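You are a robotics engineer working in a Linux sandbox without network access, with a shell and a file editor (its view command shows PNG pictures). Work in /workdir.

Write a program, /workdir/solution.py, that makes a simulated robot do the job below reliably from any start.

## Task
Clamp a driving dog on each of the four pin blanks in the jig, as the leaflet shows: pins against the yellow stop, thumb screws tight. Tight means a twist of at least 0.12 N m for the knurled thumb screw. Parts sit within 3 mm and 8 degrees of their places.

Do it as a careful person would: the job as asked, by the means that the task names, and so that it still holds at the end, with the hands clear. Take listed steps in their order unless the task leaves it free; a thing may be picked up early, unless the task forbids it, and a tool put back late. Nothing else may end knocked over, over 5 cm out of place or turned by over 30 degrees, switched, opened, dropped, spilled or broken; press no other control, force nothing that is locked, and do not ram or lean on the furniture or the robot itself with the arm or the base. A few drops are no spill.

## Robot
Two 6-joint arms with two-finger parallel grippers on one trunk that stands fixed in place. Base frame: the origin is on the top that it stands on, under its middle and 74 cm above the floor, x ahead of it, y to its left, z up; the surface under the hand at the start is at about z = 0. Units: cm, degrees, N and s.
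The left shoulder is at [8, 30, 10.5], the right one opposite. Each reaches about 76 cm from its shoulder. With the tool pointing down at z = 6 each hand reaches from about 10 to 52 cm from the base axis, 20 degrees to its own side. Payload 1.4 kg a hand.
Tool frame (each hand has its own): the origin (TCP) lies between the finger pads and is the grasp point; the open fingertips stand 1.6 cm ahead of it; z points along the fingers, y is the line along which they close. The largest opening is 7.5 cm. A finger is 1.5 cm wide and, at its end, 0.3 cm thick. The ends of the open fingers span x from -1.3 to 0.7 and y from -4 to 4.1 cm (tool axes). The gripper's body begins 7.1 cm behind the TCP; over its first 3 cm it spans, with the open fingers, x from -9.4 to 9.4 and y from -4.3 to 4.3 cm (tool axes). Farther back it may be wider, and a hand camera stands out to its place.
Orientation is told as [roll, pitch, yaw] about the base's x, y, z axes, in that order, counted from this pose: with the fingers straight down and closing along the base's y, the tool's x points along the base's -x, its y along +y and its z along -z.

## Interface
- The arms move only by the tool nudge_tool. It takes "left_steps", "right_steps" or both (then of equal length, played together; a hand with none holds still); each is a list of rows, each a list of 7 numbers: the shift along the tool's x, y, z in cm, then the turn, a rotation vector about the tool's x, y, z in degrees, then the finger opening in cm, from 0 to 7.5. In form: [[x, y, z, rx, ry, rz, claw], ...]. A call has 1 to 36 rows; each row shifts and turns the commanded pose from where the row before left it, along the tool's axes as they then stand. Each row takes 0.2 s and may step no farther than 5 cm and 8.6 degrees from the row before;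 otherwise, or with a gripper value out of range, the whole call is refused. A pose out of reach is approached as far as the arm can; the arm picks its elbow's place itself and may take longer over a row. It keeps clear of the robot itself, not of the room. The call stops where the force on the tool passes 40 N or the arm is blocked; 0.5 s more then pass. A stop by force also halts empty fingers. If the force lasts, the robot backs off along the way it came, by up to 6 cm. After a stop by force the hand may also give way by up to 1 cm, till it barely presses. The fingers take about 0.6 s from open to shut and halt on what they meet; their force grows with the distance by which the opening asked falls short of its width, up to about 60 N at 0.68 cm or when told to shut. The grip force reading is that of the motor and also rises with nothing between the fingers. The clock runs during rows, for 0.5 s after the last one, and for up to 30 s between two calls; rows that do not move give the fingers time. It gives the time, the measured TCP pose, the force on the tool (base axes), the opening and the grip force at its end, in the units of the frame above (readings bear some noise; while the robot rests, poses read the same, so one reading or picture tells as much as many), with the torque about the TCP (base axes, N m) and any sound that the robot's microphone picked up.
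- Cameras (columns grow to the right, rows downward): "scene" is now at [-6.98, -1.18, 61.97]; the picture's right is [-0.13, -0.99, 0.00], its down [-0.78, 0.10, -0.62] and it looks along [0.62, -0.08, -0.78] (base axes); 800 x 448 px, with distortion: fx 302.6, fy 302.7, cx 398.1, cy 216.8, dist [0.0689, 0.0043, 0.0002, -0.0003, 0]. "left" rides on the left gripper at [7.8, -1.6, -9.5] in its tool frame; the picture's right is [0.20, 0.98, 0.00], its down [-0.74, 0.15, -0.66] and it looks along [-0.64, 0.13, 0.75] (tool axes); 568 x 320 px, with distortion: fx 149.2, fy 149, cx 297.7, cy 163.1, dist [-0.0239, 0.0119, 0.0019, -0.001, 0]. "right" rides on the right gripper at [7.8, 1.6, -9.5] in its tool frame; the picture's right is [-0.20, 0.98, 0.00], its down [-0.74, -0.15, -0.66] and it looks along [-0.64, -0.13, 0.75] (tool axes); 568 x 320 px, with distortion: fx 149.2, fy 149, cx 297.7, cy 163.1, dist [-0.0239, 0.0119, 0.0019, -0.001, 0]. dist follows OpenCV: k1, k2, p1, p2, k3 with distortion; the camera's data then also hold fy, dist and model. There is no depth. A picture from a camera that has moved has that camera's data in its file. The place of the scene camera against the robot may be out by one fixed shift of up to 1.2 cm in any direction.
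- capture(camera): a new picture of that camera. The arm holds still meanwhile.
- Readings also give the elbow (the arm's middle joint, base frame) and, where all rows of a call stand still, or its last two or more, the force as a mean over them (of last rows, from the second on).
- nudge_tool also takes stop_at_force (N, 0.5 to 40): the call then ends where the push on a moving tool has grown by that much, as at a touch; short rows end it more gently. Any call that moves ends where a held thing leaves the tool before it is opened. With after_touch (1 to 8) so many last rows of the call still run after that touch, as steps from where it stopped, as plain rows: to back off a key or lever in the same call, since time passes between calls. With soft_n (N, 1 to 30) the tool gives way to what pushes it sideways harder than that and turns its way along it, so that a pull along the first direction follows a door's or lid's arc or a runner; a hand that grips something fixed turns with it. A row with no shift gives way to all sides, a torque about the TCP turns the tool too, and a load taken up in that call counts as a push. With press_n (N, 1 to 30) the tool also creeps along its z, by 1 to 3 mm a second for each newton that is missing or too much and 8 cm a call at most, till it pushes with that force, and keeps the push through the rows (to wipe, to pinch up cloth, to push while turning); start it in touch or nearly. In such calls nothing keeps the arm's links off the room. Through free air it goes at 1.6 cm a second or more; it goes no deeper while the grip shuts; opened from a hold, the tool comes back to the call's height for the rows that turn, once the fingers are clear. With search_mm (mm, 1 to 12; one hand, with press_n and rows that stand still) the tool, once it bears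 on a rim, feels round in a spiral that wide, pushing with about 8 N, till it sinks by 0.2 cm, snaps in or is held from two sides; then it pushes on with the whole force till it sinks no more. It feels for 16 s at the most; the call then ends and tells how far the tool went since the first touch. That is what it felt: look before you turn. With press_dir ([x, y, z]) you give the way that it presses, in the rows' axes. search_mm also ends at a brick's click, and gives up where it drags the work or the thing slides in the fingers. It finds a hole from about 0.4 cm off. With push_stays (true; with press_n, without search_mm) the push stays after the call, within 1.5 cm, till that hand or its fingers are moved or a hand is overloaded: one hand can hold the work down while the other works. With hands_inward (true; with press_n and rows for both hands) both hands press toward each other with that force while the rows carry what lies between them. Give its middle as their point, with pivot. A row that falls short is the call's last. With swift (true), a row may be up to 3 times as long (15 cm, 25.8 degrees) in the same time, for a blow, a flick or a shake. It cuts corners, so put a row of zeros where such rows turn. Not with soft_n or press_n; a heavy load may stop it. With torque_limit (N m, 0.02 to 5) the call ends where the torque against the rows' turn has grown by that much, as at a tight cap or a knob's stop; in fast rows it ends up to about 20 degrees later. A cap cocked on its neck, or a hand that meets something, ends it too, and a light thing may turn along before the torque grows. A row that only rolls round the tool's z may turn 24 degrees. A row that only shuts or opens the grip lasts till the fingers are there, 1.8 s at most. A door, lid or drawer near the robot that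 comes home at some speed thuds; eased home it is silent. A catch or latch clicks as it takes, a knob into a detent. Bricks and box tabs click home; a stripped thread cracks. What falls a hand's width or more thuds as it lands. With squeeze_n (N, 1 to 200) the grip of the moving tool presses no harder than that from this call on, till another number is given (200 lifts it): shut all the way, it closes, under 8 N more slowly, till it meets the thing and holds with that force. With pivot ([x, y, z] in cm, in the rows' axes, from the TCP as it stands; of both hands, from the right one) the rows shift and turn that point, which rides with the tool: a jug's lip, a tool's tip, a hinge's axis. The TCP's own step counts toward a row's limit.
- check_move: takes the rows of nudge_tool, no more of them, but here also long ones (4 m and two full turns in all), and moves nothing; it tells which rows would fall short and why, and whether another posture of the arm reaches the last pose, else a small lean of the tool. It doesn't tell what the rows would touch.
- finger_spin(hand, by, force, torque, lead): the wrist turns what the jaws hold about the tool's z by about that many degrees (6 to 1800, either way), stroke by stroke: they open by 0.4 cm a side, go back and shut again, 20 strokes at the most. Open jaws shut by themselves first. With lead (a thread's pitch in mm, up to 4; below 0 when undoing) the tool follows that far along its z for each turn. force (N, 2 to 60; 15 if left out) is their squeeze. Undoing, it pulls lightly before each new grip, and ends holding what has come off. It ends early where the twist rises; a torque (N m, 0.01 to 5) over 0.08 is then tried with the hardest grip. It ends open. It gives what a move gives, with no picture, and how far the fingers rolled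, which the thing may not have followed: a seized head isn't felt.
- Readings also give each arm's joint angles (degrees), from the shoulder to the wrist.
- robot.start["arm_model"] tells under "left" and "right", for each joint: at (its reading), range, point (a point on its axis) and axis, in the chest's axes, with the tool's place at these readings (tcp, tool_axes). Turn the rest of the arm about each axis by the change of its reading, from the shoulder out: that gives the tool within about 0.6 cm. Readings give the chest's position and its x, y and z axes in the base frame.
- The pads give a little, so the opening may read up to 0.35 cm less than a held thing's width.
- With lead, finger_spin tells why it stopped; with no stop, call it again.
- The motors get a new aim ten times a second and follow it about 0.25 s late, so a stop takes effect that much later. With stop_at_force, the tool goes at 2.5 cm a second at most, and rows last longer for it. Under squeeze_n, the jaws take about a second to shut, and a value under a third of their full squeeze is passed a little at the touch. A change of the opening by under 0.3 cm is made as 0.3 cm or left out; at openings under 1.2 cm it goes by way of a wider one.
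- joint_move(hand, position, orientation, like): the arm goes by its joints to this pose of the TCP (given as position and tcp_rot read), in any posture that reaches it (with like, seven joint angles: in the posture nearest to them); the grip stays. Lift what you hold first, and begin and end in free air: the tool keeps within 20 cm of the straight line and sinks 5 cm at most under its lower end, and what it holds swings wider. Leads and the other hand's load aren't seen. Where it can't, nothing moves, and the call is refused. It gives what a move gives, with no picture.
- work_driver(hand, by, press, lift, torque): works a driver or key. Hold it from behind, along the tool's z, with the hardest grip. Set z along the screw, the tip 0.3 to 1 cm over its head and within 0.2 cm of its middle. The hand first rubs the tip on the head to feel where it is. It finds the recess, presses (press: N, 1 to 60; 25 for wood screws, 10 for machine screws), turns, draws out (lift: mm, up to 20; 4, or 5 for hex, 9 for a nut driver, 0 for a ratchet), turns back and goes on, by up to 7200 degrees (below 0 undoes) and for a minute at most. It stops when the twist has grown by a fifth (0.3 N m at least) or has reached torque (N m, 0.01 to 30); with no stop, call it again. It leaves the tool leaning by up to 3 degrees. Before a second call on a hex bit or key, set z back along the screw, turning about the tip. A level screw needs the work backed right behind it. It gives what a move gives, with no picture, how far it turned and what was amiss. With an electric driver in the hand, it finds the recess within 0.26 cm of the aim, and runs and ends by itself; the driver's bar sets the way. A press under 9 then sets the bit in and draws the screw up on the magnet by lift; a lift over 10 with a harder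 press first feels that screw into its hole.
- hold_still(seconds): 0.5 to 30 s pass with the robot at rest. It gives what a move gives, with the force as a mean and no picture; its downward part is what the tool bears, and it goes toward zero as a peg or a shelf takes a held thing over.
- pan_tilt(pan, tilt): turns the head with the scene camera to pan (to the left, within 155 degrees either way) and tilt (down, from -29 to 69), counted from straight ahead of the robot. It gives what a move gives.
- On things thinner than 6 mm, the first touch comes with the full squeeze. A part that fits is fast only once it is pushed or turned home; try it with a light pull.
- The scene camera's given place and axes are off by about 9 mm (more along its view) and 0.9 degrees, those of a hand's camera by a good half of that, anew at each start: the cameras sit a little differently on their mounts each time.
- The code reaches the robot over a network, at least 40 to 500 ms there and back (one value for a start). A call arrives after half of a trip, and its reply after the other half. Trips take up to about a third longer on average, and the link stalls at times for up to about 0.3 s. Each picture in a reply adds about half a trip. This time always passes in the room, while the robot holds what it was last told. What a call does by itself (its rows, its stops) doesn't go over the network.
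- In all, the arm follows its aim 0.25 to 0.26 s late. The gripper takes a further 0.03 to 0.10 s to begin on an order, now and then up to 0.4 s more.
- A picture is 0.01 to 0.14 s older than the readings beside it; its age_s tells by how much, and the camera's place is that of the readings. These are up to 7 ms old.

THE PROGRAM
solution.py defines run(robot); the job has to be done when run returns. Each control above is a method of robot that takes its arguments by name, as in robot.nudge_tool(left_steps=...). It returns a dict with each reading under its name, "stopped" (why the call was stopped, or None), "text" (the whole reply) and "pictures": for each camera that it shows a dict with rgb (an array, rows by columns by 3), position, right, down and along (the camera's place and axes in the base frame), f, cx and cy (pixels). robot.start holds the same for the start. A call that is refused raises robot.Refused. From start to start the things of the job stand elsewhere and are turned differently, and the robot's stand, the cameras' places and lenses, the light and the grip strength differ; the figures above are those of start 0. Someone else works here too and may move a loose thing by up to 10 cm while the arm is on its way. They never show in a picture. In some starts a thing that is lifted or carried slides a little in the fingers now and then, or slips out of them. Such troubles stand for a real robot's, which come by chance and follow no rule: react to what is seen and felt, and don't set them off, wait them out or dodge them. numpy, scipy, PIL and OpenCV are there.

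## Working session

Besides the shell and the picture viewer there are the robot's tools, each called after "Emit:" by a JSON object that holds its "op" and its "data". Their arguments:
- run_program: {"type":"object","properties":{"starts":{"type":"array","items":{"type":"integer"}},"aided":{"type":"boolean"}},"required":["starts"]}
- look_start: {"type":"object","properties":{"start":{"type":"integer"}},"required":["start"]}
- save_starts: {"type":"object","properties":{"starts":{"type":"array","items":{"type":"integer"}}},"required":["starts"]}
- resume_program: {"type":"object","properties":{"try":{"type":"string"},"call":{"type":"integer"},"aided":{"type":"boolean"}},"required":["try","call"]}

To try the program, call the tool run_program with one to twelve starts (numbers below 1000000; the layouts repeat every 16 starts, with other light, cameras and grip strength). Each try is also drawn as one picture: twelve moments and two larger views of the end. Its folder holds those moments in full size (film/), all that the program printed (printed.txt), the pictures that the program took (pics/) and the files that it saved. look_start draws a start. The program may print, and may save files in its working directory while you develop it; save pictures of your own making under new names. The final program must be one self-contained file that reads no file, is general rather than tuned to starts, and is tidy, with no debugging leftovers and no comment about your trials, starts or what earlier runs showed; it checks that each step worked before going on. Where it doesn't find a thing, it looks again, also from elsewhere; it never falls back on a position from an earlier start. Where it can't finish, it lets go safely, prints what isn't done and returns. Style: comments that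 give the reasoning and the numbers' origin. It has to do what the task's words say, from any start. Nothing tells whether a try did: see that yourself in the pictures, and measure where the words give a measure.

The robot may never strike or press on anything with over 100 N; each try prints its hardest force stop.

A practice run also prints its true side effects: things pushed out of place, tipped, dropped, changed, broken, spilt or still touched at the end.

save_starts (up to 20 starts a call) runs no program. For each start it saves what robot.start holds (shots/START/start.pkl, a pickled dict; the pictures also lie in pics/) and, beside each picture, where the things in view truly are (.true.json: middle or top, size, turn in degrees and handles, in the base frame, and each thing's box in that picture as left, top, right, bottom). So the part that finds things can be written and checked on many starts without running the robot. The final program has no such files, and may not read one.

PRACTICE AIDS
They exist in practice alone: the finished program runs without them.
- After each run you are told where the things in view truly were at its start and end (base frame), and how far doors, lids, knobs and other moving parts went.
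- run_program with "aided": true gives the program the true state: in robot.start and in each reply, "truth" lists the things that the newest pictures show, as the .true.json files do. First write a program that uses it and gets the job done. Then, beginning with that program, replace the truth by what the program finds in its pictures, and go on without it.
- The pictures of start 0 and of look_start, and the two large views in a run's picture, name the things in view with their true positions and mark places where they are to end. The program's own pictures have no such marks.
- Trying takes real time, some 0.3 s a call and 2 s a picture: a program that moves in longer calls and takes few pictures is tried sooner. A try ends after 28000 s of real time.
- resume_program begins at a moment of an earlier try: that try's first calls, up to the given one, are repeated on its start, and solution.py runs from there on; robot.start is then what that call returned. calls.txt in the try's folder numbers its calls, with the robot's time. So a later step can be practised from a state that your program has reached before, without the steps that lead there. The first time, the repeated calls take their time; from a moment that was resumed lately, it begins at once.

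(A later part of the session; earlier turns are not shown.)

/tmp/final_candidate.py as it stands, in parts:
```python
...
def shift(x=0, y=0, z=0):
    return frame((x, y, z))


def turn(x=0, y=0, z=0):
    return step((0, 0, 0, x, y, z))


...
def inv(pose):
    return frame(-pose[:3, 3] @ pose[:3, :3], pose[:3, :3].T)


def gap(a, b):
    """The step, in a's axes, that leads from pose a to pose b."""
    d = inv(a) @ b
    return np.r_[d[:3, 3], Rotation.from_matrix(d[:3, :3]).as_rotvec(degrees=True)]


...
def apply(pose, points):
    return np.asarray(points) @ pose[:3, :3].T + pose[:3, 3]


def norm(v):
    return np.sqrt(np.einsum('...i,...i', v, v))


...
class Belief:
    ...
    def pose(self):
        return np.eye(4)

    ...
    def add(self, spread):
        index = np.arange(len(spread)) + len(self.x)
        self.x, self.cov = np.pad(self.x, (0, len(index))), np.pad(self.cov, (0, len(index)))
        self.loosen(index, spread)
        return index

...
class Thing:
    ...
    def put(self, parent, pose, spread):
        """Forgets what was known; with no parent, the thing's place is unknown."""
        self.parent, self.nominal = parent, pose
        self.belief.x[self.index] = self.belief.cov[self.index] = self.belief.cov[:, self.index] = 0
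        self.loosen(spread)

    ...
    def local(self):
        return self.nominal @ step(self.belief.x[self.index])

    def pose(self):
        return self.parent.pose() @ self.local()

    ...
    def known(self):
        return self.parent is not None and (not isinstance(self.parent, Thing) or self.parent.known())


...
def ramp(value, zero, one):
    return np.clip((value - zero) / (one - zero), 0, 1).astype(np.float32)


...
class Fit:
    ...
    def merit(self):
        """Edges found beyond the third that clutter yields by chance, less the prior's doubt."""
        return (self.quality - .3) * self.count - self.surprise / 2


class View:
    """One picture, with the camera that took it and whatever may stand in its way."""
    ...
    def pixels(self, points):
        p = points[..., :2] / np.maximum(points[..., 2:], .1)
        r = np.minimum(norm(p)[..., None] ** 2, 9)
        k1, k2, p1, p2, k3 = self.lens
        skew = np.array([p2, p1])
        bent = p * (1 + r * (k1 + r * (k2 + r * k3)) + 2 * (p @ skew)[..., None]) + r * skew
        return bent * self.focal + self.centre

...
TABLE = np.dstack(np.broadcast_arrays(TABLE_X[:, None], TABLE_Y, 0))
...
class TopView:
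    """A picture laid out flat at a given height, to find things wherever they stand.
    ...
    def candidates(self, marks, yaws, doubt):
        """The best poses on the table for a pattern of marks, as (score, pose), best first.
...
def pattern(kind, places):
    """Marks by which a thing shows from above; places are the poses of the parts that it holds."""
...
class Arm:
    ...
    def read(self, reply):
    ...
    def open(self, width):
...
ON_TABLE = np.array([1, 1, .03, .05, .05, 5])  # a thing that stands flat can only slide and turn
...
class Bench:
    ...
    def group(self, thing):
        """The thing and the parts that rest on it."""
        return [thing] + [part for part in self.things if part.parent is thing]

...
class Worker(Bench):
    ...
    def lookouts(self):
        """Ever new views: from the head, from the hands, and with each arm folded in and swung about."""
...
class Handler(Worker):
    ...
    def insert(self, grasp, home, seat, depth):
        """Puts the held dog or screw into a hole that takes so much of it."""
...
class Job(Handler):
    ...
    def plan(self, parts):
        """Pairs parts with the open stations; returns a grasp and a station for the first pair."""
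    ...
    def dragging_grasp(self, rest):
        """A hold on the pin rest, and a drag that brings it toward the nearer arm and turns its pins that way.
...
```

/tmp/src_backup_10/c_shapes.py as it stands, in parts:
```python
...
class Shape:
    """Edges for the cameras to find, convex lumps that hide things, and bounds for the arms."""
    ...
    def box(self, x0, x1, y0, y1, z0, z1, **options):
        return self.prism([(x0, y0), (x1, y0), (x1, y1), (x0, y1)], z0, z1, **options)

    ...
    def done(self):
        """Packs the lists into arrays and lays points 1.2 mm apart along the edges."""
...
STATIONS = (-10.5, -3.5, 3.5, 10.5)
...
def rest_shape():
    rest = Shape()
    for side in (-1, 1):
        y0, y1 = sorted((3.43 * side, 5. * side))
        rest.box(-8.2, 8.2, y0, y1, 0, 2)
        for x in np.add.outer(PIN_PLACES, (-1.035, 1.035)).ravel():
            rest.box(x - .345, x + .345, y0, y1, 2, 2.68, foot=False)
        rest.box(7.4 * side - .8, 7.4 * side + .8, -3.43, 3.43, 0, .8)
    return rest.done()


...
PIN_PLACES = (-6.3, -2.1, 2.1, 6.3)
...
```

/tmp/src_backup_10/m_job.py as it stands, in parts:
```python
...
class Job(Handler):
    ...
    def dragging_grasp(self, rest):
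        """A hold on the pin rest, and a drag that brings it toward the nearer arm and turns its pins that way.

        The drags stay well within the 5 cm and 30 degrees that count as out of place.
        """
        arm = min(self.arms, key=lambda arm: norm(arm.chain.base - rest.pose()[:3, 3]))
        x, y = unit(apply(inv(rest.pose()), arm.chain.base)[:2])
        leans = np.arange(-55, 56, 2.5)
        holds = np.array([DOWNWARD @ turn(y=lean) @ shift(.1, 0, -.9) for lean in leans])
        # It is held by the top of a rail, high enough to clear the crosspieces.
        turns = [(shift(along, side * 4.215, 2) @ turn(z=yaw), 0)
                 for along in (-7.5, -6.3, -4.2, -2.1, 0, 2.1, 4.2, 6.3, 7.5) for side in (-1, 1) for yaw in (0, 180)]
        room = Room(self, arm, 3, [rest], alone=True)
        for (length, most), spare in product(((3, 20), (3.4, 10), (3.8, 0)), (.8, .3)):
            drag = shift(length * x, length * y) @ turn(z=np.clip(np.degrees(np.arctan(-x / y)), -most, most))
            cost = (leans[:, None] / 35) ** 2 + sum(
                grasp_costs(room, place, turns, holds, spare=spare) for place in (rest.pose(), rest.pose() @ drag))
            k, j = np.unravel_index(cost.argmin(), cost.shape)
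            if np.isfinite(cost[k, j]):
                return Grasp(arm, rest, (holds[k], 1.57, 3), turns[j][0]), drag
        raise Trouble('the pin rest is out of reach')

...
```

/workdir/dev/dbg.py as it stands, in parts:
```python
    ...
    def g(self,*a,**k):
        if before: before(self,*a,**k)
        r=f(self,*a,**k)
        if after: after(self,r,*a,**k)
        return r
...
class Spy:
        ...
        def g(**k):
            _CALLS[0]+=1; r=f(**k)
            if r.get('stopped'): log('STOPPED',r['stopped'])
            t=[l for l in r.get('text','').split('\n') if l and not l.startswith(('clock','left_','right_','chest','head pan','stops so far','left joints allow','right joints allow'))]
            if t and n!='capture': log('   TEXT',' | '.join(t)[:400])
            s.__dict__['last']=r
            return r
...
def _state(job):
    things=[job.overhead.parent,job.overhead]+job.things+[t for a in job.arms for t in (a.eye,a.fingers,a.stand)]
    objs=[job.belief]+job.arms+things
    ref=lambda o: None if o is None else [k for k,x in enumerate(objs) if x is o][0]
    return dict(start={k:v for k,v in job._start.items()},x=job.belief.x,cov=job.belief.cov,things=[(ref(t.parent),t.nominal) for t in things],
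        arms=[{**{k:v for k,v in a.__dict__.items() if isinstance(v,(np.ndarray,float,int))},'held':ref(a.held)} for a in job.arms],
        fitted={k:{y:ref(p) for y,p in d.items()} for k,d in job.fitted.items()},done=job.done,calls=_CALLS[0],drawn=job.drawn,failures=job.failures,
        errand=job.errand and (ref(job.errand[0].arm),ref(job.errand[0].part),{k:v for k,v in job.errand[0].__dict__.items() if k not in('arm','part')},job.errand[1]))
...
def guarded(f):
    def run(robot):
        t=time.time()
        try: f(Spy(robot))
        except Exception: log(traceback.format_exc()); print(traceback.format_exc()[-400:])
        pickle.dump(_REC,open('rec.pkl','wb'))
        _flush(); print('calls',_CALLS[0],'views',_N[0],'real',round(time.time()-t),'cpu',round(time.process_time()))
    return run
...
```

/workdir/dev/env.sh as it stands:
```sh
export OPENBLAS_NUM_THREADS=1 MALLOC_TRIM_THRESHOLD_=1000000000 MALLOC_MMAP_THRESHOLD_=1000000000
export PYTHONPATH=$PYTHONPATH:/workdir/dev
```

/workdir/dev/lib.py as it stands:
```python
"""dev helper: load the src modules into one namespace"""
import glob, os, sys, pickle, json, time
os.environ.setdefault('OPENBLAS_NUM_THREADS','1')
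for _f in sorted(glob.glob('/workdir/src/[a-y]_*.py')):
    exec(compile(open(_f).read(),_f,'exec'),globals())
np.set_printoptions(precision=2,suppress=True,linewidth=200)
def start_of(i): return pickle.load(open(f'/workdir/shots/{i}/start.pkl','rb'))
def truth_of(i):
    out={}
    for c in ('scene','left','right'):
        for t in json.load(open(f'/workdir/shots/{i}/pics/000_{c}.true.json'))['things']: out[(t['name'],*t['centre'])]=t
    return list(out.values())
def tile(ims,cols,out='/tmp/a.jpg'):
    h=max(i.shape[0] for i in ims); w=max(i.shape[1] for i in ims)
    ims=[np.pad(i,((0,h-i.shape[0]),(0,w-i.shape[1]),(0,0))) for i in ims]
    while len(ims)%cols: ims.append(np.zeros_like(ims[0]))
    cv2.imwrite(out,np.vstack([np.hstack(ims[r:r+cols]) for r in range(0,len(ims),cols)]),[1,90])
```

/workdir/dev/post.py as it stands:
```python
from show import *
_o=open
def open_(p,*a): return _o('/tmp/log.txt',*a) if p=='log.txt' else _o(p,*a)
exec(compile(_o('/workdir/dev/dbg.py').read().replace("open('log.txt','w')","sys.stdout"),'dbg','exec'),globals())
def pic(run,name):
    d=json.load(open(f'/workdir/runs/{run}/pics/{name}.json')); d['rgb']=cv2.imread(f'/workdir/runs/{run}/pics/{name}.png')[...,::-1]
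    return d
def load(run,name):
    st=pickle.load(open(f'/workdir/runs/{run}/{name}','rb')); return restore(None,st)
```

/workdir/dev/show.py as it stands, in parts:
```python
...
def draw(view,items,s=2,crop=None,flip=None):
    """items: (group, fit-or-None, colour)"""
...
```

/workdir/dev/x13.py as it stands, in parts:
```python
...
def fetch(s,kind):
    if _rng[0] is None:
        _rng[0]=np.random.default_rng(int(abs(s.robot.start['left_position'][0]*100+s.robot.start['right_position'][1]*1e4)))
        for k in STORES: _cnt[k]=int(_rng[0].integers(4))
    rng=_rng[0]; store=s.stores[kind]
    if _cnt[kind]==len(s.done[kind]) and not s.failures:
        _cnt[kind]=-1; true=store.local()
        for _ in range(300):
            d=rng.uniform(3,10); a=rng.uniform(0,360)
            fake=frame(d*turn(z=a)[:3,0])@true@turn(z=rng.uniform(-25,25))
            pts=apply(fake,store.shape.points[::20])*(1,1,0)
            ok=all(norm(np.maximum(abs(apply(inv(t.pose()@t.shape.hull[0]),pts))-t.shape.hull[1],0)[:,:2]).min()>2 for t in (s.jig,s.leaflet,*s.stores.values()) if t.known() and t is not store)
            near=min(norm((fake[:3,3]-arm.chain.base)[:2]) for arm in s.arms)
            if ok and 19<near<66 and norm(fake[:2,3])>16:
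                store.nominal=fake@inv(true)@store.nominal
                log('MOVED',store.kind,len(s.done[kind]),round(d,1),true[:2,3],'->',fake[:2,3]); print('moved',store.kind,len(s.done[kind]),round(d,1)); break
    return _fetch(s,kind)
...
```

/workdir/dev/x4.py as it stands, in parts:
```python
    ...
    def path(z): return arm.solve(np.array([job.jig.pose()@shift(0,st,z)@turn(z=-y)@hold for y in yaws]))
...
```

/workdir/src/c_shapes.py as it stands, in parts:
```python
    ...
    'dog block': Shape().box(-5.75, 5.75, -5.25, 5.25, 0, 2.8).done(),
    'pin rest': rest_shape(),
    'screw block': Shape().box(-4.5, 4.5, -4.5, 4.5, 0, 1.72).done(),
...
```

View /workdir/runs/041_start387/v111.jpg

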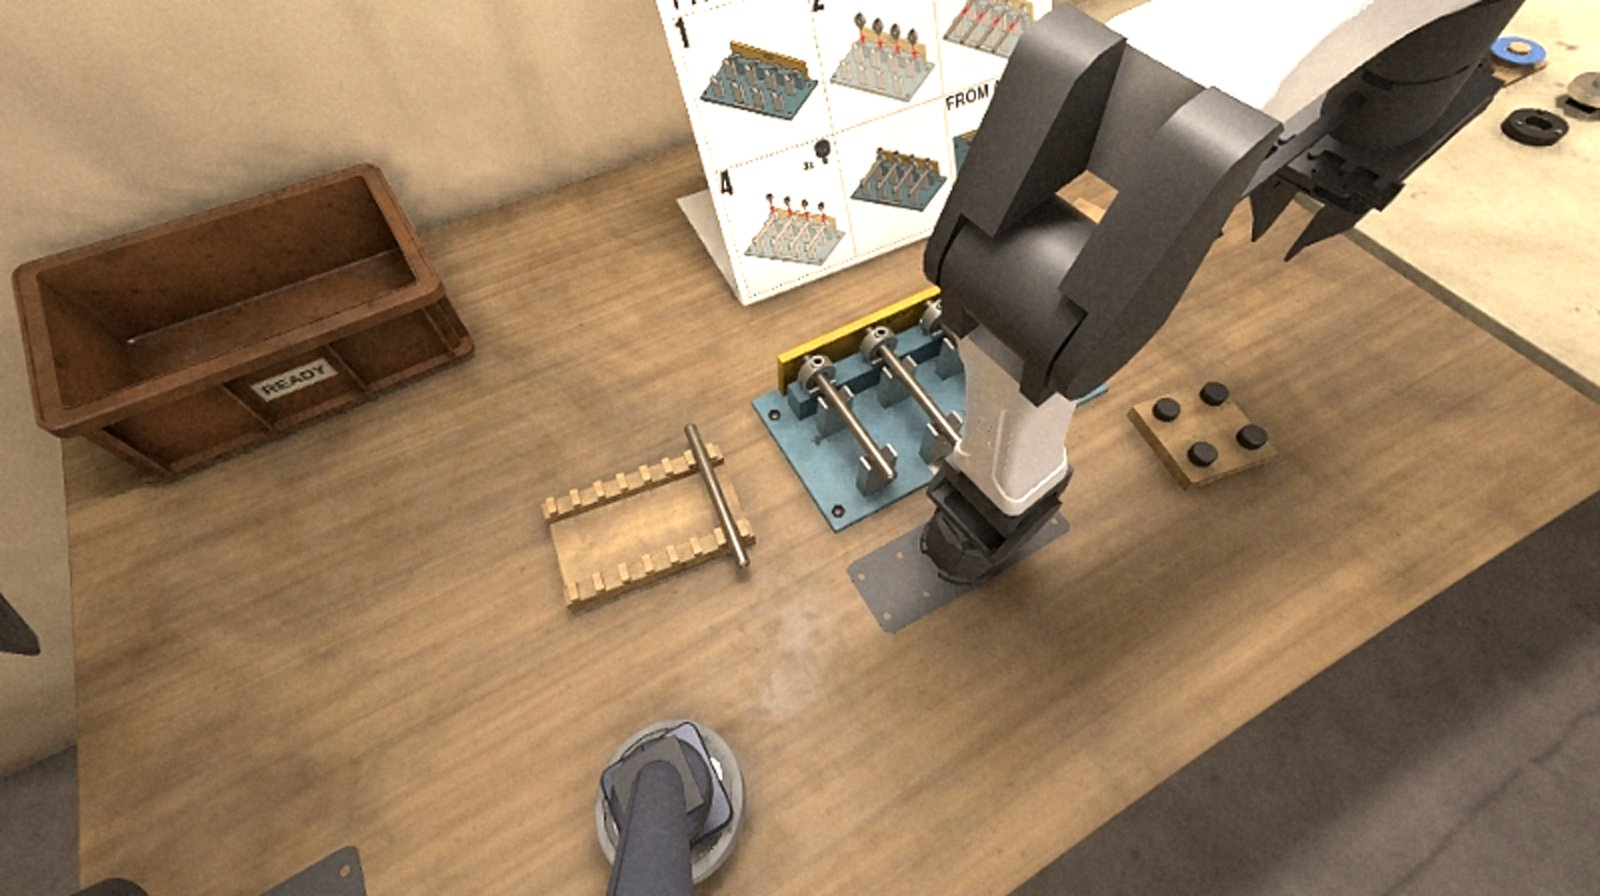

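View /workdir/runs/041_start387/v102.jpg

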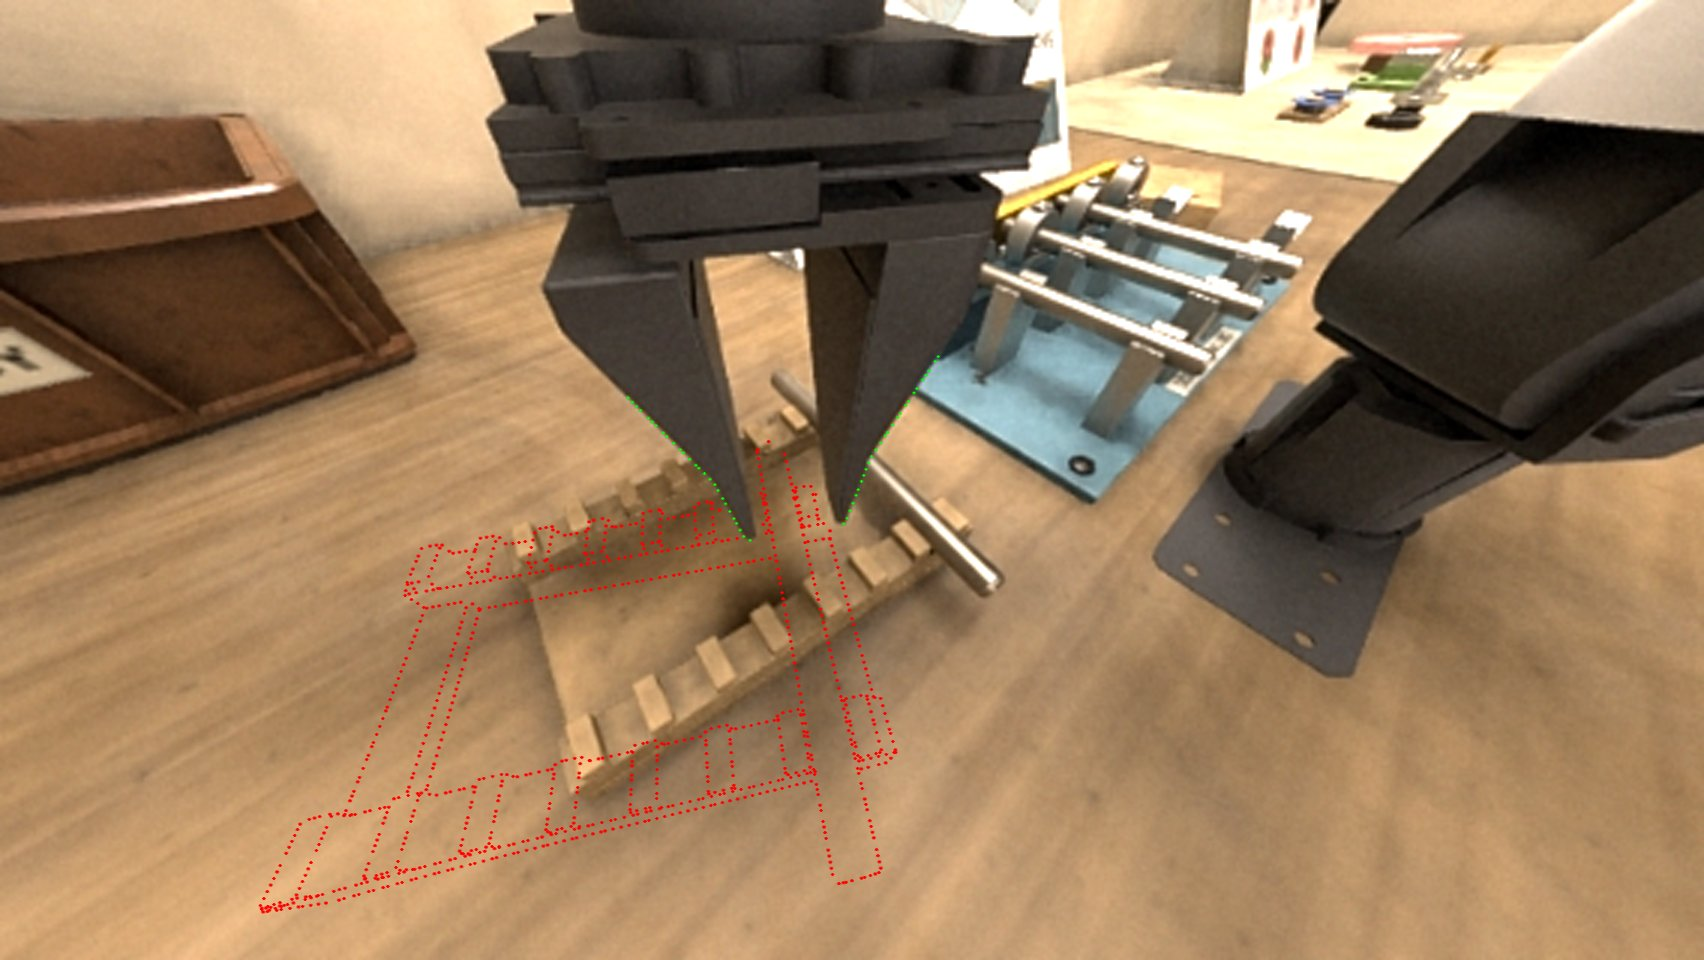

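```bash
cd /workdir; cat src/d_belief.py; sed -n 120,200p dev/dbg.py; ls runs/041_start387/pics | sed -n '200,215p'; ls runs/041_start387/pics | wc -l
```

```text
# ------------------------------------------------------------------------------ the estimate

class Belief:
    """A Kalman filter over all unknown errors. It also stands for the base frame."""
    kind = 'table'

    def __init__(self):
        self.x, self.cov = np.zeros(0), np.zeros((0, 0))

    def pose(self):
        return np.eye(4)

    def unknowns(self):
        return np.zeros(0, int)

    def add(self, spread):
        index = np.arange(len(spread)) + len(self.x)
        self.x, self.cov = np.pad(self.x, (0, len(index))), np.pad(self.cov, (0, len(index)))
        self.loosen(index, spread)
        return index

    def loosen(self, index, spread):
        """Adds doubt: a spread for each unknown, or a matrix with a likely step in each column."""
        steps = spread if np.ndim(spread) == 2 else np.eye(len(index)) * spread
        self.cov[np.ix_(index, index)] += steps @ steps.T

    @contextmanager
    def trial(self, thing):
        """What is learnt or doubted within is forgotten again, and so is where the thing is put."""
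        kept = self.x.copy(), self.cov.copy(), thing.parent, thing.nominal
        yield
        self.x, self.cov, thing.parent, thing.nominal = kept

    def relation(self, a, b):
        """b's pose in a's frame, the unknowns that bear on it, and its step for each of them."""
        index = np.setxor1d(a.unknowns(), b.unknowns())
        pose, slopes = inv(a.pose()) @ b.pose(), []
        for i in index:
            self.x[i] += 1e-4
            d = inv(a.pose() @ pose) @ b.pose() * 1e4
            self.x[i] -= 1e-4
            slopes.append([*d[:3, 3], *np.degrees([d[2, 1], d[0, 2], d[1, 0]])])
        return pose, index, np.transpose(slopes)

    def expect(self, a, b):
        """b's pose in a's frame and the covariance of its error, in b's axes."""
        pose, index, slopes = self.relation(a, b)
        return pose, slopes @ self.cov[np.ix_(index, index)] @ slopes.T + 1e-6 * np.eye(6)

    def learn(self, a, b, pose, weight, pull=np.zeros(6)):
        """Takes in a measurement of b's pose in a's frame.

        It comes as the curvature (weight) and slope (pull) of its log likelihood at pose, so
        that it may leave some directions open. The second round mends the linearisation.
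        """
        before = self.x.copy()
        for _ in range(2):
            now, index, slopes = self.relation(a, b)
            cross = self.cov[:, index] @ slopes.T
            gain = cross @ np.linalg.inv(np.eye(6) + weight @ slopes @ cross[index])
            miss = slopes @ (self.x - before)[index] - gap(pose, now)
            self.x = before + gain @ (weight @ miss + pull)
        self.cov -= gain @ weight @ cross.T
        self.cov = (self.cov + self.cov.T) / 2


class Thing:
    """Something rigid whose pose on its parent (the table, a store, a hand) is uncertain."""

    def __init__(self, belief, kind, parent=None, pose=np.eye(4), spread=np.zeros(6)):
        self.belief, self.kind, self.shape = belief, kind, SHAPES.get(kind)
        self.index = belief.add(np.zeros(6))
        self.put(parent, pose, spread)

    def put(self, parent, pose, spread):
        """Forgets what was known; with no parent, the thing's place is unknown."""
        self.parent, self.nominal = parent, pose
        self.belief.x[self.index] = self.belief.cov[self.index] = self.belief.cov[:, self.index] = 0
        self.loosen(spread)

    def loosen(self, spread):
        self.belief.loosen(self.index, spread)

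    def pass_to(self, parent, spread, snap=None):
        """Changes the parent and keeps what is known of the pose.

        snap turns that pose into the one that the new parent enforces, and also gives the
        directions (rows of steps) in which it does.
        """
        pose, index, slopes = self.belief.relation(parent, self)
        if snap:
            pose, fixed = snap(pose)
            slopes = slopes - fixed.T @ fixed @ slopes
        cov = self.belief.cov
        cross = slopes @ cov[index]
        cross[:, self.index] = cross[:, index] @ slopes.T
        cov[self.index], cov[:, self.index] = cross, cross.T
        self.parent, self.nominal, self.belief.x[self.index] = parent, pose, 0
        self.loosen(spread)

    def local(self):
        return self.nominal @ step(self.belief.x[self.index])

    def pose(self):
        return self.parent.pose() @ self.local()

    def unknowns(self):
        return np.r_[self.parent.unknowns(), self.index]

    def known(self):
        return self.parent is not None and (not isinstance(self.parent, Thing) or self.parent.known())


def _rec(s,t):
    log('RECOVER',t,[f.name for f in traceback.extract_tb(t.__traceback__) if f.name!='g'][1:]); save(s,f'trouble{_CALLS[0]}.pkl')
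_wrap(Supervisor,'recover',before=_rec)
_wrap(Job,'stroke',lambda s,r,*a:log('   STROKE',r))
_init=Supervisor.__init__
def _i(s,robot): _init(s,robot); s._start=robot.start
Supervisor.__init__=_i
_wrap(Finder,'hunt',lambda s,r,p:log('FOUND',p.kind,p.pose()[:3,3],'tilt',angle(p.pose()[:3,0 if p.kind=='pin' else 2],UP).round()),lambda s,p:log('HUNT',p.kind,p.nominal[:3,3]))
_wrap(Finder,'stopover',lambda s,r,p:log('STOPOVER',r[0].arm.side,'w',r[0].width,'z',(p.pose()@r[0].hold)[:3,2],'->',r[1].kind,r[2][:3,3],r[2][:3,2]))
_wrap(Supervisor,'put_back',before=lambda s,g:log('PUTBACK'))
_wrap(Supervisor,'set_down',before=lambda s,g:log('SETDOWN'))
330_right.png
336_right.json
336_right.png
339_right.json
339_right.png
340_scene.json
340_scene.png
341_left.json
341_left.png
342_right.json
342_right.png
344_scene.json
344_scene.png
348_scene.json
348_scene.png
349_right.json
372
```

```bash
cd /workdir; . dev/env.sh; cat dev/show.py | head -30; cat > /tmp/t1.py <<'E'
import sys; sys.path.insert(0,'/workdir/dev')
exec(open('/workdir/dev/post.py').read())
job=load('041_start387','trouble332.pkl')
p=pic('041_start387','317_scene')
print(p.keys())
for k in ('position','right','down','along'): p[k]=np.array(p[k])
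view=job.view(None,p)
thing=job.stores['pin']; group=job.group(thing); before=thing.local()
thing.parent=None
doubt=np.zeros(TABLE.shape[:2])
for other in (job.jig,*job.stores.values()):
    if other.known():
        middle, half, _ = other.shape.hull
        doubt += 9 * (abs(apply(inv(other.pose() @ middle), TABLE)) < half + 3)[..., :2].all(2)
doubt += .15 * ramp(norm(TABLE - before[:3, 3]), 12, 25)
heading = gap(np.eye(4), before)[5]
yaws = [(heading + yaw, min(abs(yaw) / 300, .1)) for yaw in range(-180, 180, 6)]
marks = pattern('pin rest', [part.nominal for part in group[1:]])
for _,(score,place) in zip(range(8),TopView(view).candidates(marks,yaws,doubt)):
    thing.put(job.belief,place,ON_TABLE*2)
    fit=view.fit(group)
    print(round(score,2),place[:2,3],gap(np.eye(4),place)[5].round(),fit.count,round(fit.quality,2),(view.eye.pose()@fit.pose)[:2,3])
E
python /tmp/t1.py
```

```text
from lib import *
def draw(view,items,s=2,crop=None,flip=None):
    """items: (group, fit-or-None, colour)"""
    im=cv2.resize(np.clip(view.image[...,::-1]*1.15,0,255).astype(np.uint8),None,fx=s,fy=s,interpolation=cv2.INTER_CUBIC)
    for g,f,col in items:
        P,S=view.outline(g,max(1.,4/s))
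        M=f.pose if f is not None and f.count else inv(view.eye.pose())@g[0].pose()
        for u in view.pixels(apply(M,P)):
            cv2.circle(im,tuple(np.rint(((u+.5)*s-.5)*16).astype(int)),12,col,-1,cv2.LINE_AA,4)
    if crop: x,y,w,h=[int(v) for v in crop]; im=im[max(0,y*s):(y+h)*s,max(0,x*s):(x+w)*s]
    return im[::-1,::-1].copy() if (view.size[1]==320 if flip is None else flip) else im
class Fake:
    Refused=KeyError
    def __init__(s,st): s.start=st
STARTS=sorted(int(d) for d in os.listdir('/workdir/shots'))Traceback (most recent call last):
  File "/tmp/t1.py", line 4, in <module>
    p=pic('041_start387','317_scene')
  File "<string>", line 6, in pic
FileNotFoundError: [Errno 2] No such file or directory: '/workdir/runs/041_start387/pics/317_scene.json'
```

```bash
cd /workdir; ls runs/041_start387/pics | grep png | sed -n '92,118p' | tr '\n' ' '; echo; ls runs/041_start387/pics | grep png | wc -l; sed -n 296,335p runs/041_start387/calls.txt | cut -c1-90
```

```text
304_right.png 306_right.png 308_right.png 314_right.png 316_right.png 318_right.png 325_right.png 328_right.png 330_right.png 336_right.png 339_right.png 340_scene.png 341_left.png 342_right.png 344_scene.png 348_scene.png 349_right.png 352_scene.png 353_left.png 356_scene.png 357_right.png 360_scene.png 361_left.png 364_scene.png 365_left.png 367_scene.png 370_scene.png 
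186
296 526.6 s nudge_tool
297 526.8 s capture
298 536.1 s nudge_tool
299 537.0 s joint_move
300 537.1 s capture
301 539.0 s capture
302 540.3 s capture
303 541.4 s capture
304 543.7 s pan_tilt
305 543.8 s capture
306 545.3 s pan_tilt
307 550.7 s nudge_tool
308 551.6 s joint_move
309 551.8 s capture
310 552.9 s capture
311 557.1 s nudge_tool
312 558.0 s joint_move
313 558.1 s capture
314 559.4 s capture
315 566.4 s nudge_tool
316 567.2 s joint_move
317 567.4 s capture
318 568.9 s capture
319 572.2 s nudge_tool
320 573.1 s joint_move
321 573.2 s capture
322 574.7 s capture
323 577.9 s nudge_tool
324 578.8 s joint_move
325 578.9 s capture
326 580.3 s capture
327 582.9 s pan_tilt
328 583.0 s capture
329 584.7 s pan_tilt
330 587.4 s pan_tilt
331 587.5 s capture
332 589.2 s pan_tilt
333 596.2 s nudge_tool
334 601.2 s nudge_tool
335 602.0 s joint_move
```

```bash
cd /workdir; . dev/env.sh; sed -i 's/317_scene/356_scene/' /tmp/t1.py; python /tmp/t1.py
```

```text
dict_keys(['position', 'right', 'down', 'along', 'f', 'cx', 'cy', 'fy', 'dist', 'model', 'age_s', 'rgb'])
-- view 1 scene call 332 
1.11 [ 32.8 -32.4] -179.0 184 0.43 [ 26.56 -33.14]
1.1 [22.8 -5.2] 1.0 482 0.3 [21.74 -9.29]
1.09 [10. -4.] 175.0 421 0.29 [17.74 -4.01]
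1.08 [ 45.6 -32.8] 1.0 179 0.48 [ 46.98 -33.77]
1.06 [ 45.2 -40. ] -5.0 152 0.37 [ 45.82 -40.76]
1.06 [ 32.8 -36.4] -179.0 186 0.45 [ 26.57 -33.29]
1.04 [ 47.2 -19.2] 91.0 345 0.3 [ 50.62 -20.04]
1.02 [ 45.6 -36.4] 1.0 148 0.41 [ 46.38 -32.27]
```

```bash
cd /workdir; . dev/env.sh; cat > /tmp/t2.py <<'E'
import sys,time; sys.path.insert(0,'/workdir/dev')
exec(open('/workdir/dev/post.py').read())
job=load('041_start387','trouble332.pkl'); true=load('041_start387','pin3.pkl').stores['pin'].pose()
print(true[:2,3],gap(np.eye(4),true)[5])
thing=job.stores['pin']; group=job.group(thing); before=thing.local()
ims=[]
for name in ('356_scene','340_scene','348_scene','360_scene'):
    p=pic('041_start387',name)
    for k in ('position','right','down','along'): p[k]=np.array(p[k])
    view=job.view(None,p)
    thing.put(job.belief,true,ON_TABLE/3)
    t=time.time(); fit=view.fit(group); print(name,fit.count,fit.quality,time.time()-t)
    thing.put(job.belief,true@shift(2,2)@turn(z=10),ON_TABLE*2)
    t=time.time(); fit2=view.fit(group); print(name,fit2.count,fit2.quality,time.time()-t)
    uv=view.pixels(apply(inv(view.eye.pose()),true[:3,3]))
    ims.append(draw(view,[(group,fit,(0,255,0))],s=5,crop=(uv[0]-80,uv[1]-60,160,120)))
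cv2.imwrite('/tmp/a.png',np.vstack([np.hstack(ims[:2]),np.hstack(ims[2:])]))
E
python /tmp/t2.py
```

```text
[22.06 -6.72] 82.75257296814142
-- view 1 scene call 297 
356_scene 433 0.7279266991736432 0.3089902400970459
356_scene 453 0.7455940836049599 0.2616565227508545
-- view 2 scene call 297 
340_scene 432 0.5580870663678205 0.2250223159790039
340_scene 449 0.5613450218149708 0.2830328941345215
-- view 3 scene call 297 
348_scene 433 0.4080310143169024 0.2523484230041504
348_scene 453 0.4194508398868653 0.25495052337646484
-- view 4 scene call 297 
360_scene 433 0.7375825877553046 0.19522953033447266
360_scene 453 0.739048837825952 0.275423526763916
```

View /tmp/a.png

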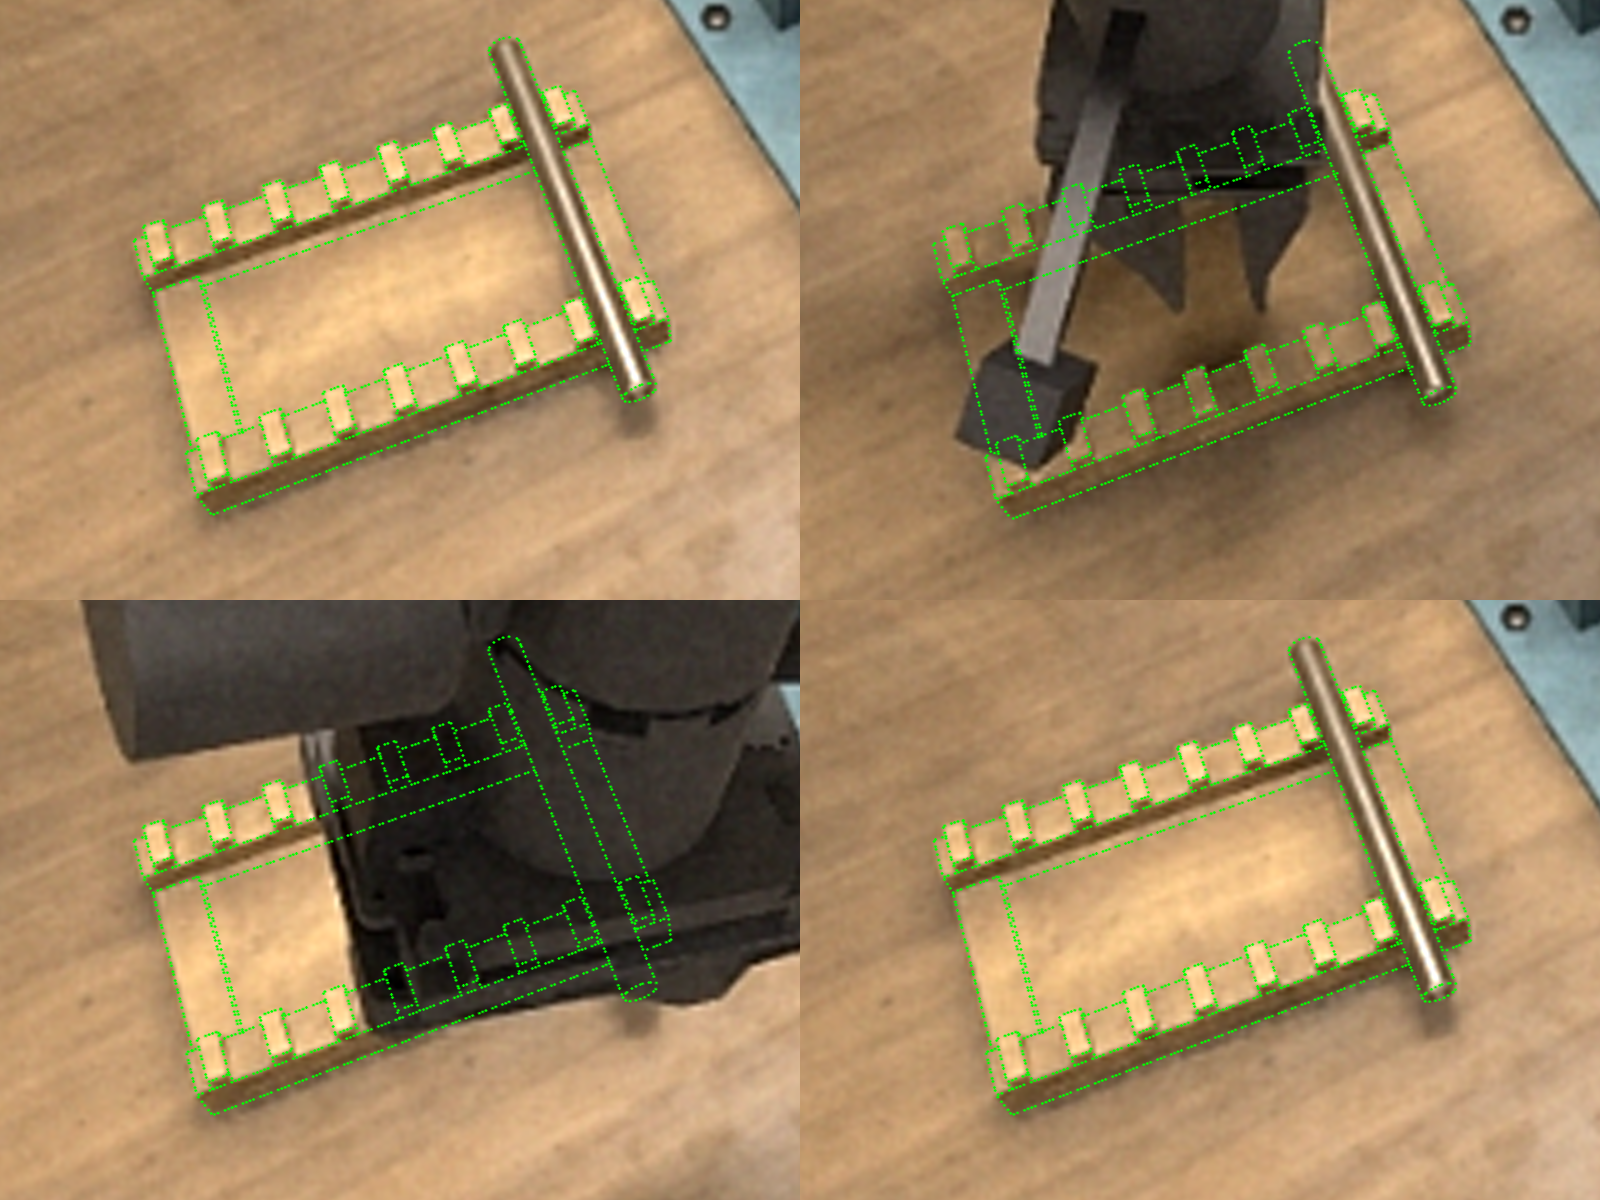

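```bash
cd /workdir; . dev/env.sh; sed -n 1,75p src/c_shapes.py; cat > /tmp/t3.py <<'E'
import sys,time; sys.path.insert(0,'/workdir/dev')
exec(open('/workdir/dev/post.py').read())
def shape(h):
    rest = Shape()
    for side in (-1, 1):
        y0, y1 = sorted((3.43 * side, 5. * side))
        rest.box(-8.2, 8.2, y0, y1, 0, 2)
        for x in np.add.outer(PIN_PLACES, (-1.035, 1.035)).ravel():
            rest.box(x - .345, x + .345, y0, y1, 2, 2.68, foot=False)
    rest.box(-8.2,8.2,-3.43,3.43,0,h)
    return rest.done()
job=load('041_start387','trouble300.pkl'); true=load('041_start387','pin3.pkl').stores['pin'].pose()
thing=job.stores['pin']; group=job.group(thing); old=thing.shape
ims=[]
for name,arm in (('339_right',job.arms[1]),('356_scene',None)):
    p=pic('041_start387',name)
    for k in ('position','right','down','along'): p[k]=np.array(p[k])
    if not arm: job=load('041_start387','trouble332.pkl'); thing=job.stores['pin']; group=job.group(thing)
    view=job.view(arm,p)
    for h in (None,.5,.6,.7,.8,.9,1):
        thing.shape=shape(h) if h else old
        thing.put(job.belief,true,ON_TABLE/3)
        fit=view.fit(group); print(name,h,fit.count,round(fit.quality,3),round(fit.merit(),1))
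        if h==.8 and arm: cv2.imwrite('/tmp/a.png',draw(view,[(group,fit,(0,255,0))],s=6,crop=(220,40,200,170)))
E
python /tmp/t3.py
```

```text
# ------------------------------------------------------------------------------------ shapes
# All sizes were measured by fitting these outlines to close pictures from several sides.

class Shape:
    """Edges for the cameras to find, convex lumps that hide things, and bounds for the arms."""

    def __init__(self):
        self.edges, self.lumps, self.bounds = [], [], []

    @staticmethod
    def layout(outline, level, axis):
        points = np.full((len(outline), 3), float(level))
        points[:, [(axis + 1) % 3, (axis + 2) % 3]] = outline
        return points

    def prism(self, outline, low, high, axis=2, smooth=False, lumps=(slice(None),), foot=True):
        """An anticlockwise outline drawn out along an axis.

        A smooth side shows only as a silhouette. lumps splits a hollow outline into convex parts.
        Without foot, the lower edges are left out: they are lost in shadow or in the next part.
        """
        a, b, end = self.layout(outline, low, axis), self.layout(outline, high, axis), np.eye(3)[axis]
        sides = unit(np.cross(np.roll(a, -1, 0) - a, end))
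        for i in range(len(a)):
            self.edges += [(b[i - 1], b[i], sides[i - 1], end, False),
                           (a[i], b[i], sides[i - 1], sides[i], smooth)]
            if foot:
                self.edges.append((a[i - 1], a[i], sides[i - 1], -end, False))
        for part in lumps:
            sides = unit(np.cross(np.roll(a[part], -1, 0) - a[part], end))
            self.lumps.append(np.c_[np.r_[sides, [end, -end]],
                                    np.r_[(sides * a[part]).sum(1), high, -low]])
        axes = np.roll(np.eye(3), 2 - axis, 1)
        corner, far = a.min(0), b.max(0)
        self.bounds.append((frame((corner + far) / 2, axes), (far - corner) @ axes / 2, smooth))
        return self

    def box(self, x0, x1, y0, y1, z0, z1, **options):
        return self.prism([(x0, y0), (x1, y0), (x1, y1), (x0, y1)], z0, z1, **options)

    @staticmethod
    def circle(middle, radius, count):
        t = (np.arange(count) + .5) * 2 * np.pi / count
        return middle + radius * (1 + 3.3 / count ** 2) * np.c_[np.cos(t), np.sin(t)]

    def rod(self, radius, low, high, axis=2, middle=(0, 0), **options):
        return self.prism(self.circle(middle, radius, 24), low, high, axis, True, **options)

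    def rim(self, radius, level, axis=2, middle=(0, 0), facing=1):
        """The mouth of a hole."""
        a, out = self.layout(self.circle(middle, radius, 16), level, axis), np.eye(3)[axis] * facing
        self.edges += [(a[i - 1], a[i], out, out, False) for i in range(16)]
        return self

    def done(self):
        """Packs the lists into arrays and lays points 1.2 mm apart along the edges."""
        a, b, self.face1, self.face2, self.smooth = map(np.array, zip(*self.edges))
        counts = np.ceil(norm(b - a) / .12).astype(int)
        self.owner = np.repeat(np.arange(len(a)), counts)
        along = np.concatenate([(np.arange(n) + .5) / n for n in counts])[:, None]
        self.points = a[self.owner] + along * (b - a)[self.owner]
        self.strides = ((b - a) / counts[:, None])[self.owner]
        self.middles = (a + b) / 2
        self.planes = np.concatenate(self.lumps)
        self.first = np.cumsum([0] + [len(lump) for lump in self.lumps[:-1]])
        corner, far = np.r_[a, b].min(0), np.r_[a, b].max(0)
        self.hull = (frame((corner + far) / 2), (far - corner) / 2, False)
        return self

    def hides(self, eye, points):
        """Whether the sight lines from eye to the points pass through the shape."""
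        rise = (points - eye) @ self.planes[:, :3].T + 1e-9
        reach = (self.planes[:, 3] - .03 - self.planes[:, :3] @ eye) / rise
        enter = np.maximum.reduceat(np.where(rise < 0, reach, 0), self.first, 1)
        leave = np.minimum.reduceat(np.where(rise > 0, reach, 1), self.first, 1)
-- view 1 right call 297 [18.74 -6.94  7.98]
339_right None 548 0.684 210.2
339_right 0.5 505 0.711 207.4
339_right 0.6 506 0.722 213.4
339_right 0.7 506 0.74 222.8
339_right 0.8 506 0.736 220.5
339_right 0.9 515 0.743 228.1
339_right 1 514 0.71 210.7
-- view 2 scene call 332 
356_scene None 433 0.728 185.0
356_scene 0.5 414 0.795 204.9
356_scene 0.6 414 0.81 210.9
356_scene 0.7 414 0.805 208.8
356_scene 0.8 414 0.809 210.1
356_scene 0.9 413 0.815 212.1
356_scene 1 413 0.8 206.0
```

View /tmp/a.png

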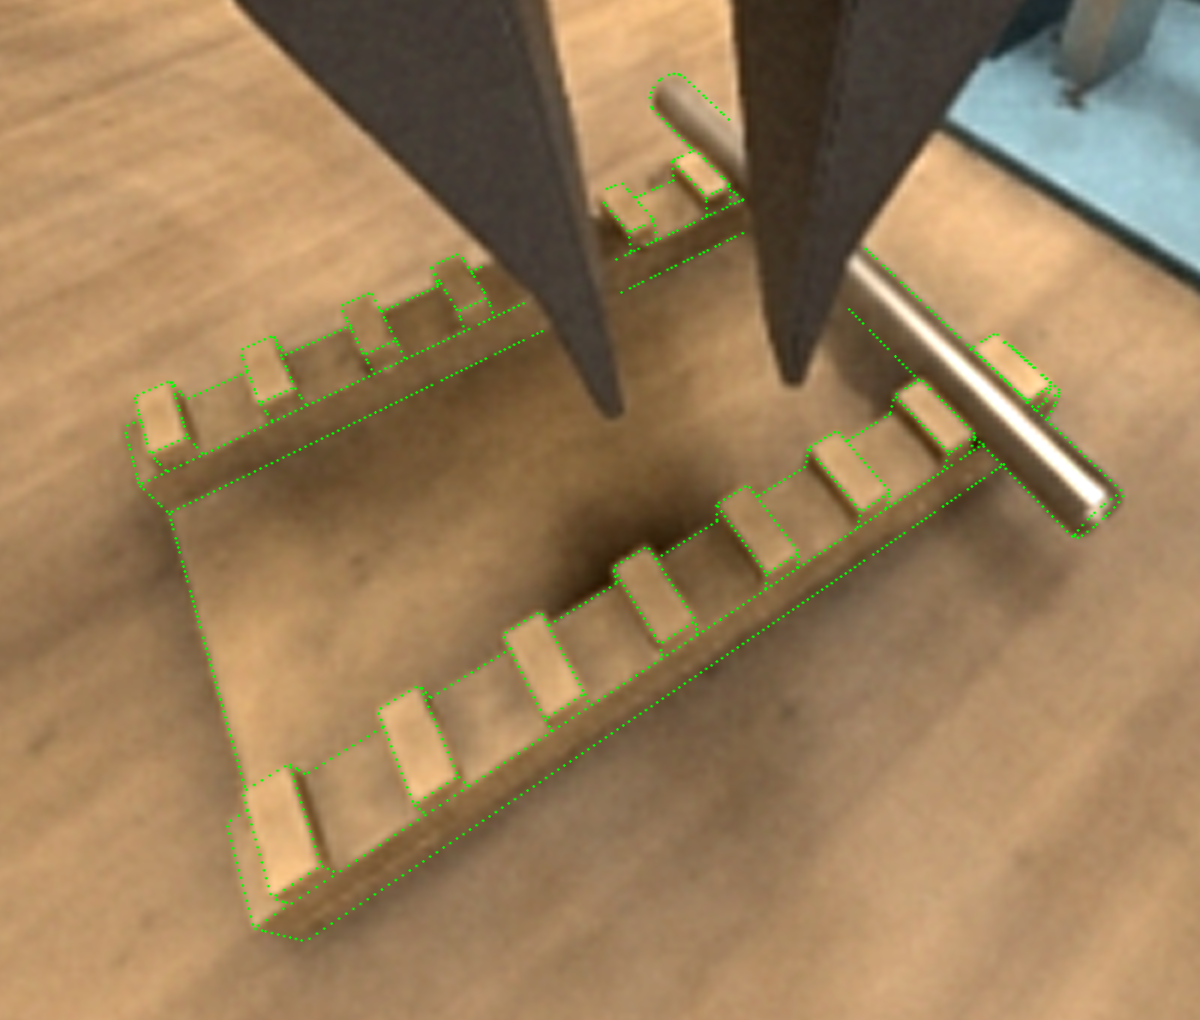

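```bash
cd /workdir; . dev/env.sh; cat > /tmp/plans.py <<'E'
import sys,time,glob; sys.path.insert(0,'/workdir/dev')
exec(open('/workdir/dev/post.py').read())
log=lambda *a:None
out={}
for run in sorted(glob.glob('/workdir/runs/038_start*'))+sorted(glob.glob('/workdir/runs/036_start*'))[:6]:
    r=os.path.basename(run)
    for k in range(4):
        if not os.path.exists(f'{run}/pin{k}.pkl'): continue
        job=load(r,f'pin{k}.pkl'); parts=[p for p in job.parts['pin'] if p.parent is job.stores['pin']]
        e=job.plan(parts)
        if e: print(r,k,job.parts['pin'].index(e[0].part),e[1],e[0].arm.side,e[0].hold[:3,3],e[0].hold[:3,2],flush=True)
        else:
            try: g,d=job.dragging_grasp(job.stores['pin']); print(r,k,'drag',g.hold[:3,3],g.hold[:3,2],d[:2,3],flush=True)
            except Trouble as t: print(r,k,t)
E
cp -r src /tmp/src_old; head -5 dev/lib.py; time python /tmp/plans.py > /tmp/plans_old.txt; wc -l /tmp/plans_old.txt
```

```text
"""dev helper: load the src modules into one namespace"""
import glob, os, sys, pickle, json, time
os.environ.setdefault('OPENBLAS_NUM_THREADS','1')
for _f in sorted(glob.glob('/workdir/src/[a-y]_*.py')):
    exec(compile(open(_f).read(),_f,'exec'),globals())
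68 /tmp/plans_old.txt
real	8m58.254s
user	8m56.502s
sys	0m1.124s
```

```bash
cd /workdir; . dev/env.sh; python - <<'E'
import sys; sys.path.insert(0,'/workdir/dev'); from edit import sub
sub('c_shapes.py',"""    rest = Shape()
    for side in (-1, 1):""","""    rest = Shape().box(-8.2, 8.2, -3.43, 3.43, 0, .8)
    for side in (-1, 1):""")
sub('c_shapes.py',"""        rest.box(7.4 * side - .8, 7.4 * side + .8, -3.43, 3.43, 0, .8)
""","")
sub('m_job.py',"high enough to clear the crosspieces.","high enough to clear the floor between the rails.")
E
cat > dev/x14.py <<'E'
# collects the lookout views of nearly empty stores; the screws are not tightened
import copy
_fetch=Job.fetch; _did=set()
def fetch(s,kind):
    n=4-len(s.done[kind])
    if (n==1 or n==2 and kind=='pin') and (kind,n) not in _did and not s.failures:
        _did.add((kind,n)); os.makedirs('look',exist_ok=True)
        for k,view in zip(range(11),s.lookouts()):
            arm=view.eye.parent if view.eye is not s.overhead else None
            st=_state(s); st.pop('start'); st=copy.deepcopy(st)
            p=dict(_last[0]); p['rgb']=cv2.imencode('.png',p['rgb'])[1]
            pickle.dump((st,arm and arm.side,p),open(f'look/{kind}{n}_{k:02d}.pkl','wb'))
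        if kind=='screw': s.done['screw']=set(STATIONS); raise KeyboardInterrupt
    return _fetch(s,kind)
Job.fetch=fetch
_last=[None]; _vi=View.__init__
def vi(s,picture,*a): _last[0]=picture; _vi(s,picture,*a)
View.__init__=vi
Job.tighten=lambda s,y:None
_run=run
def run(robot):
    try: _run(robot)
    except KeyboardInterrupt: print('collected')
run=guarded(run)
E
python dev/build.py dev/dbg.py dev/x14.py; (nice python /tmp/plans.py > /tmp/plans_new.txt 2>&1 &)
```

```text
(no output)
```

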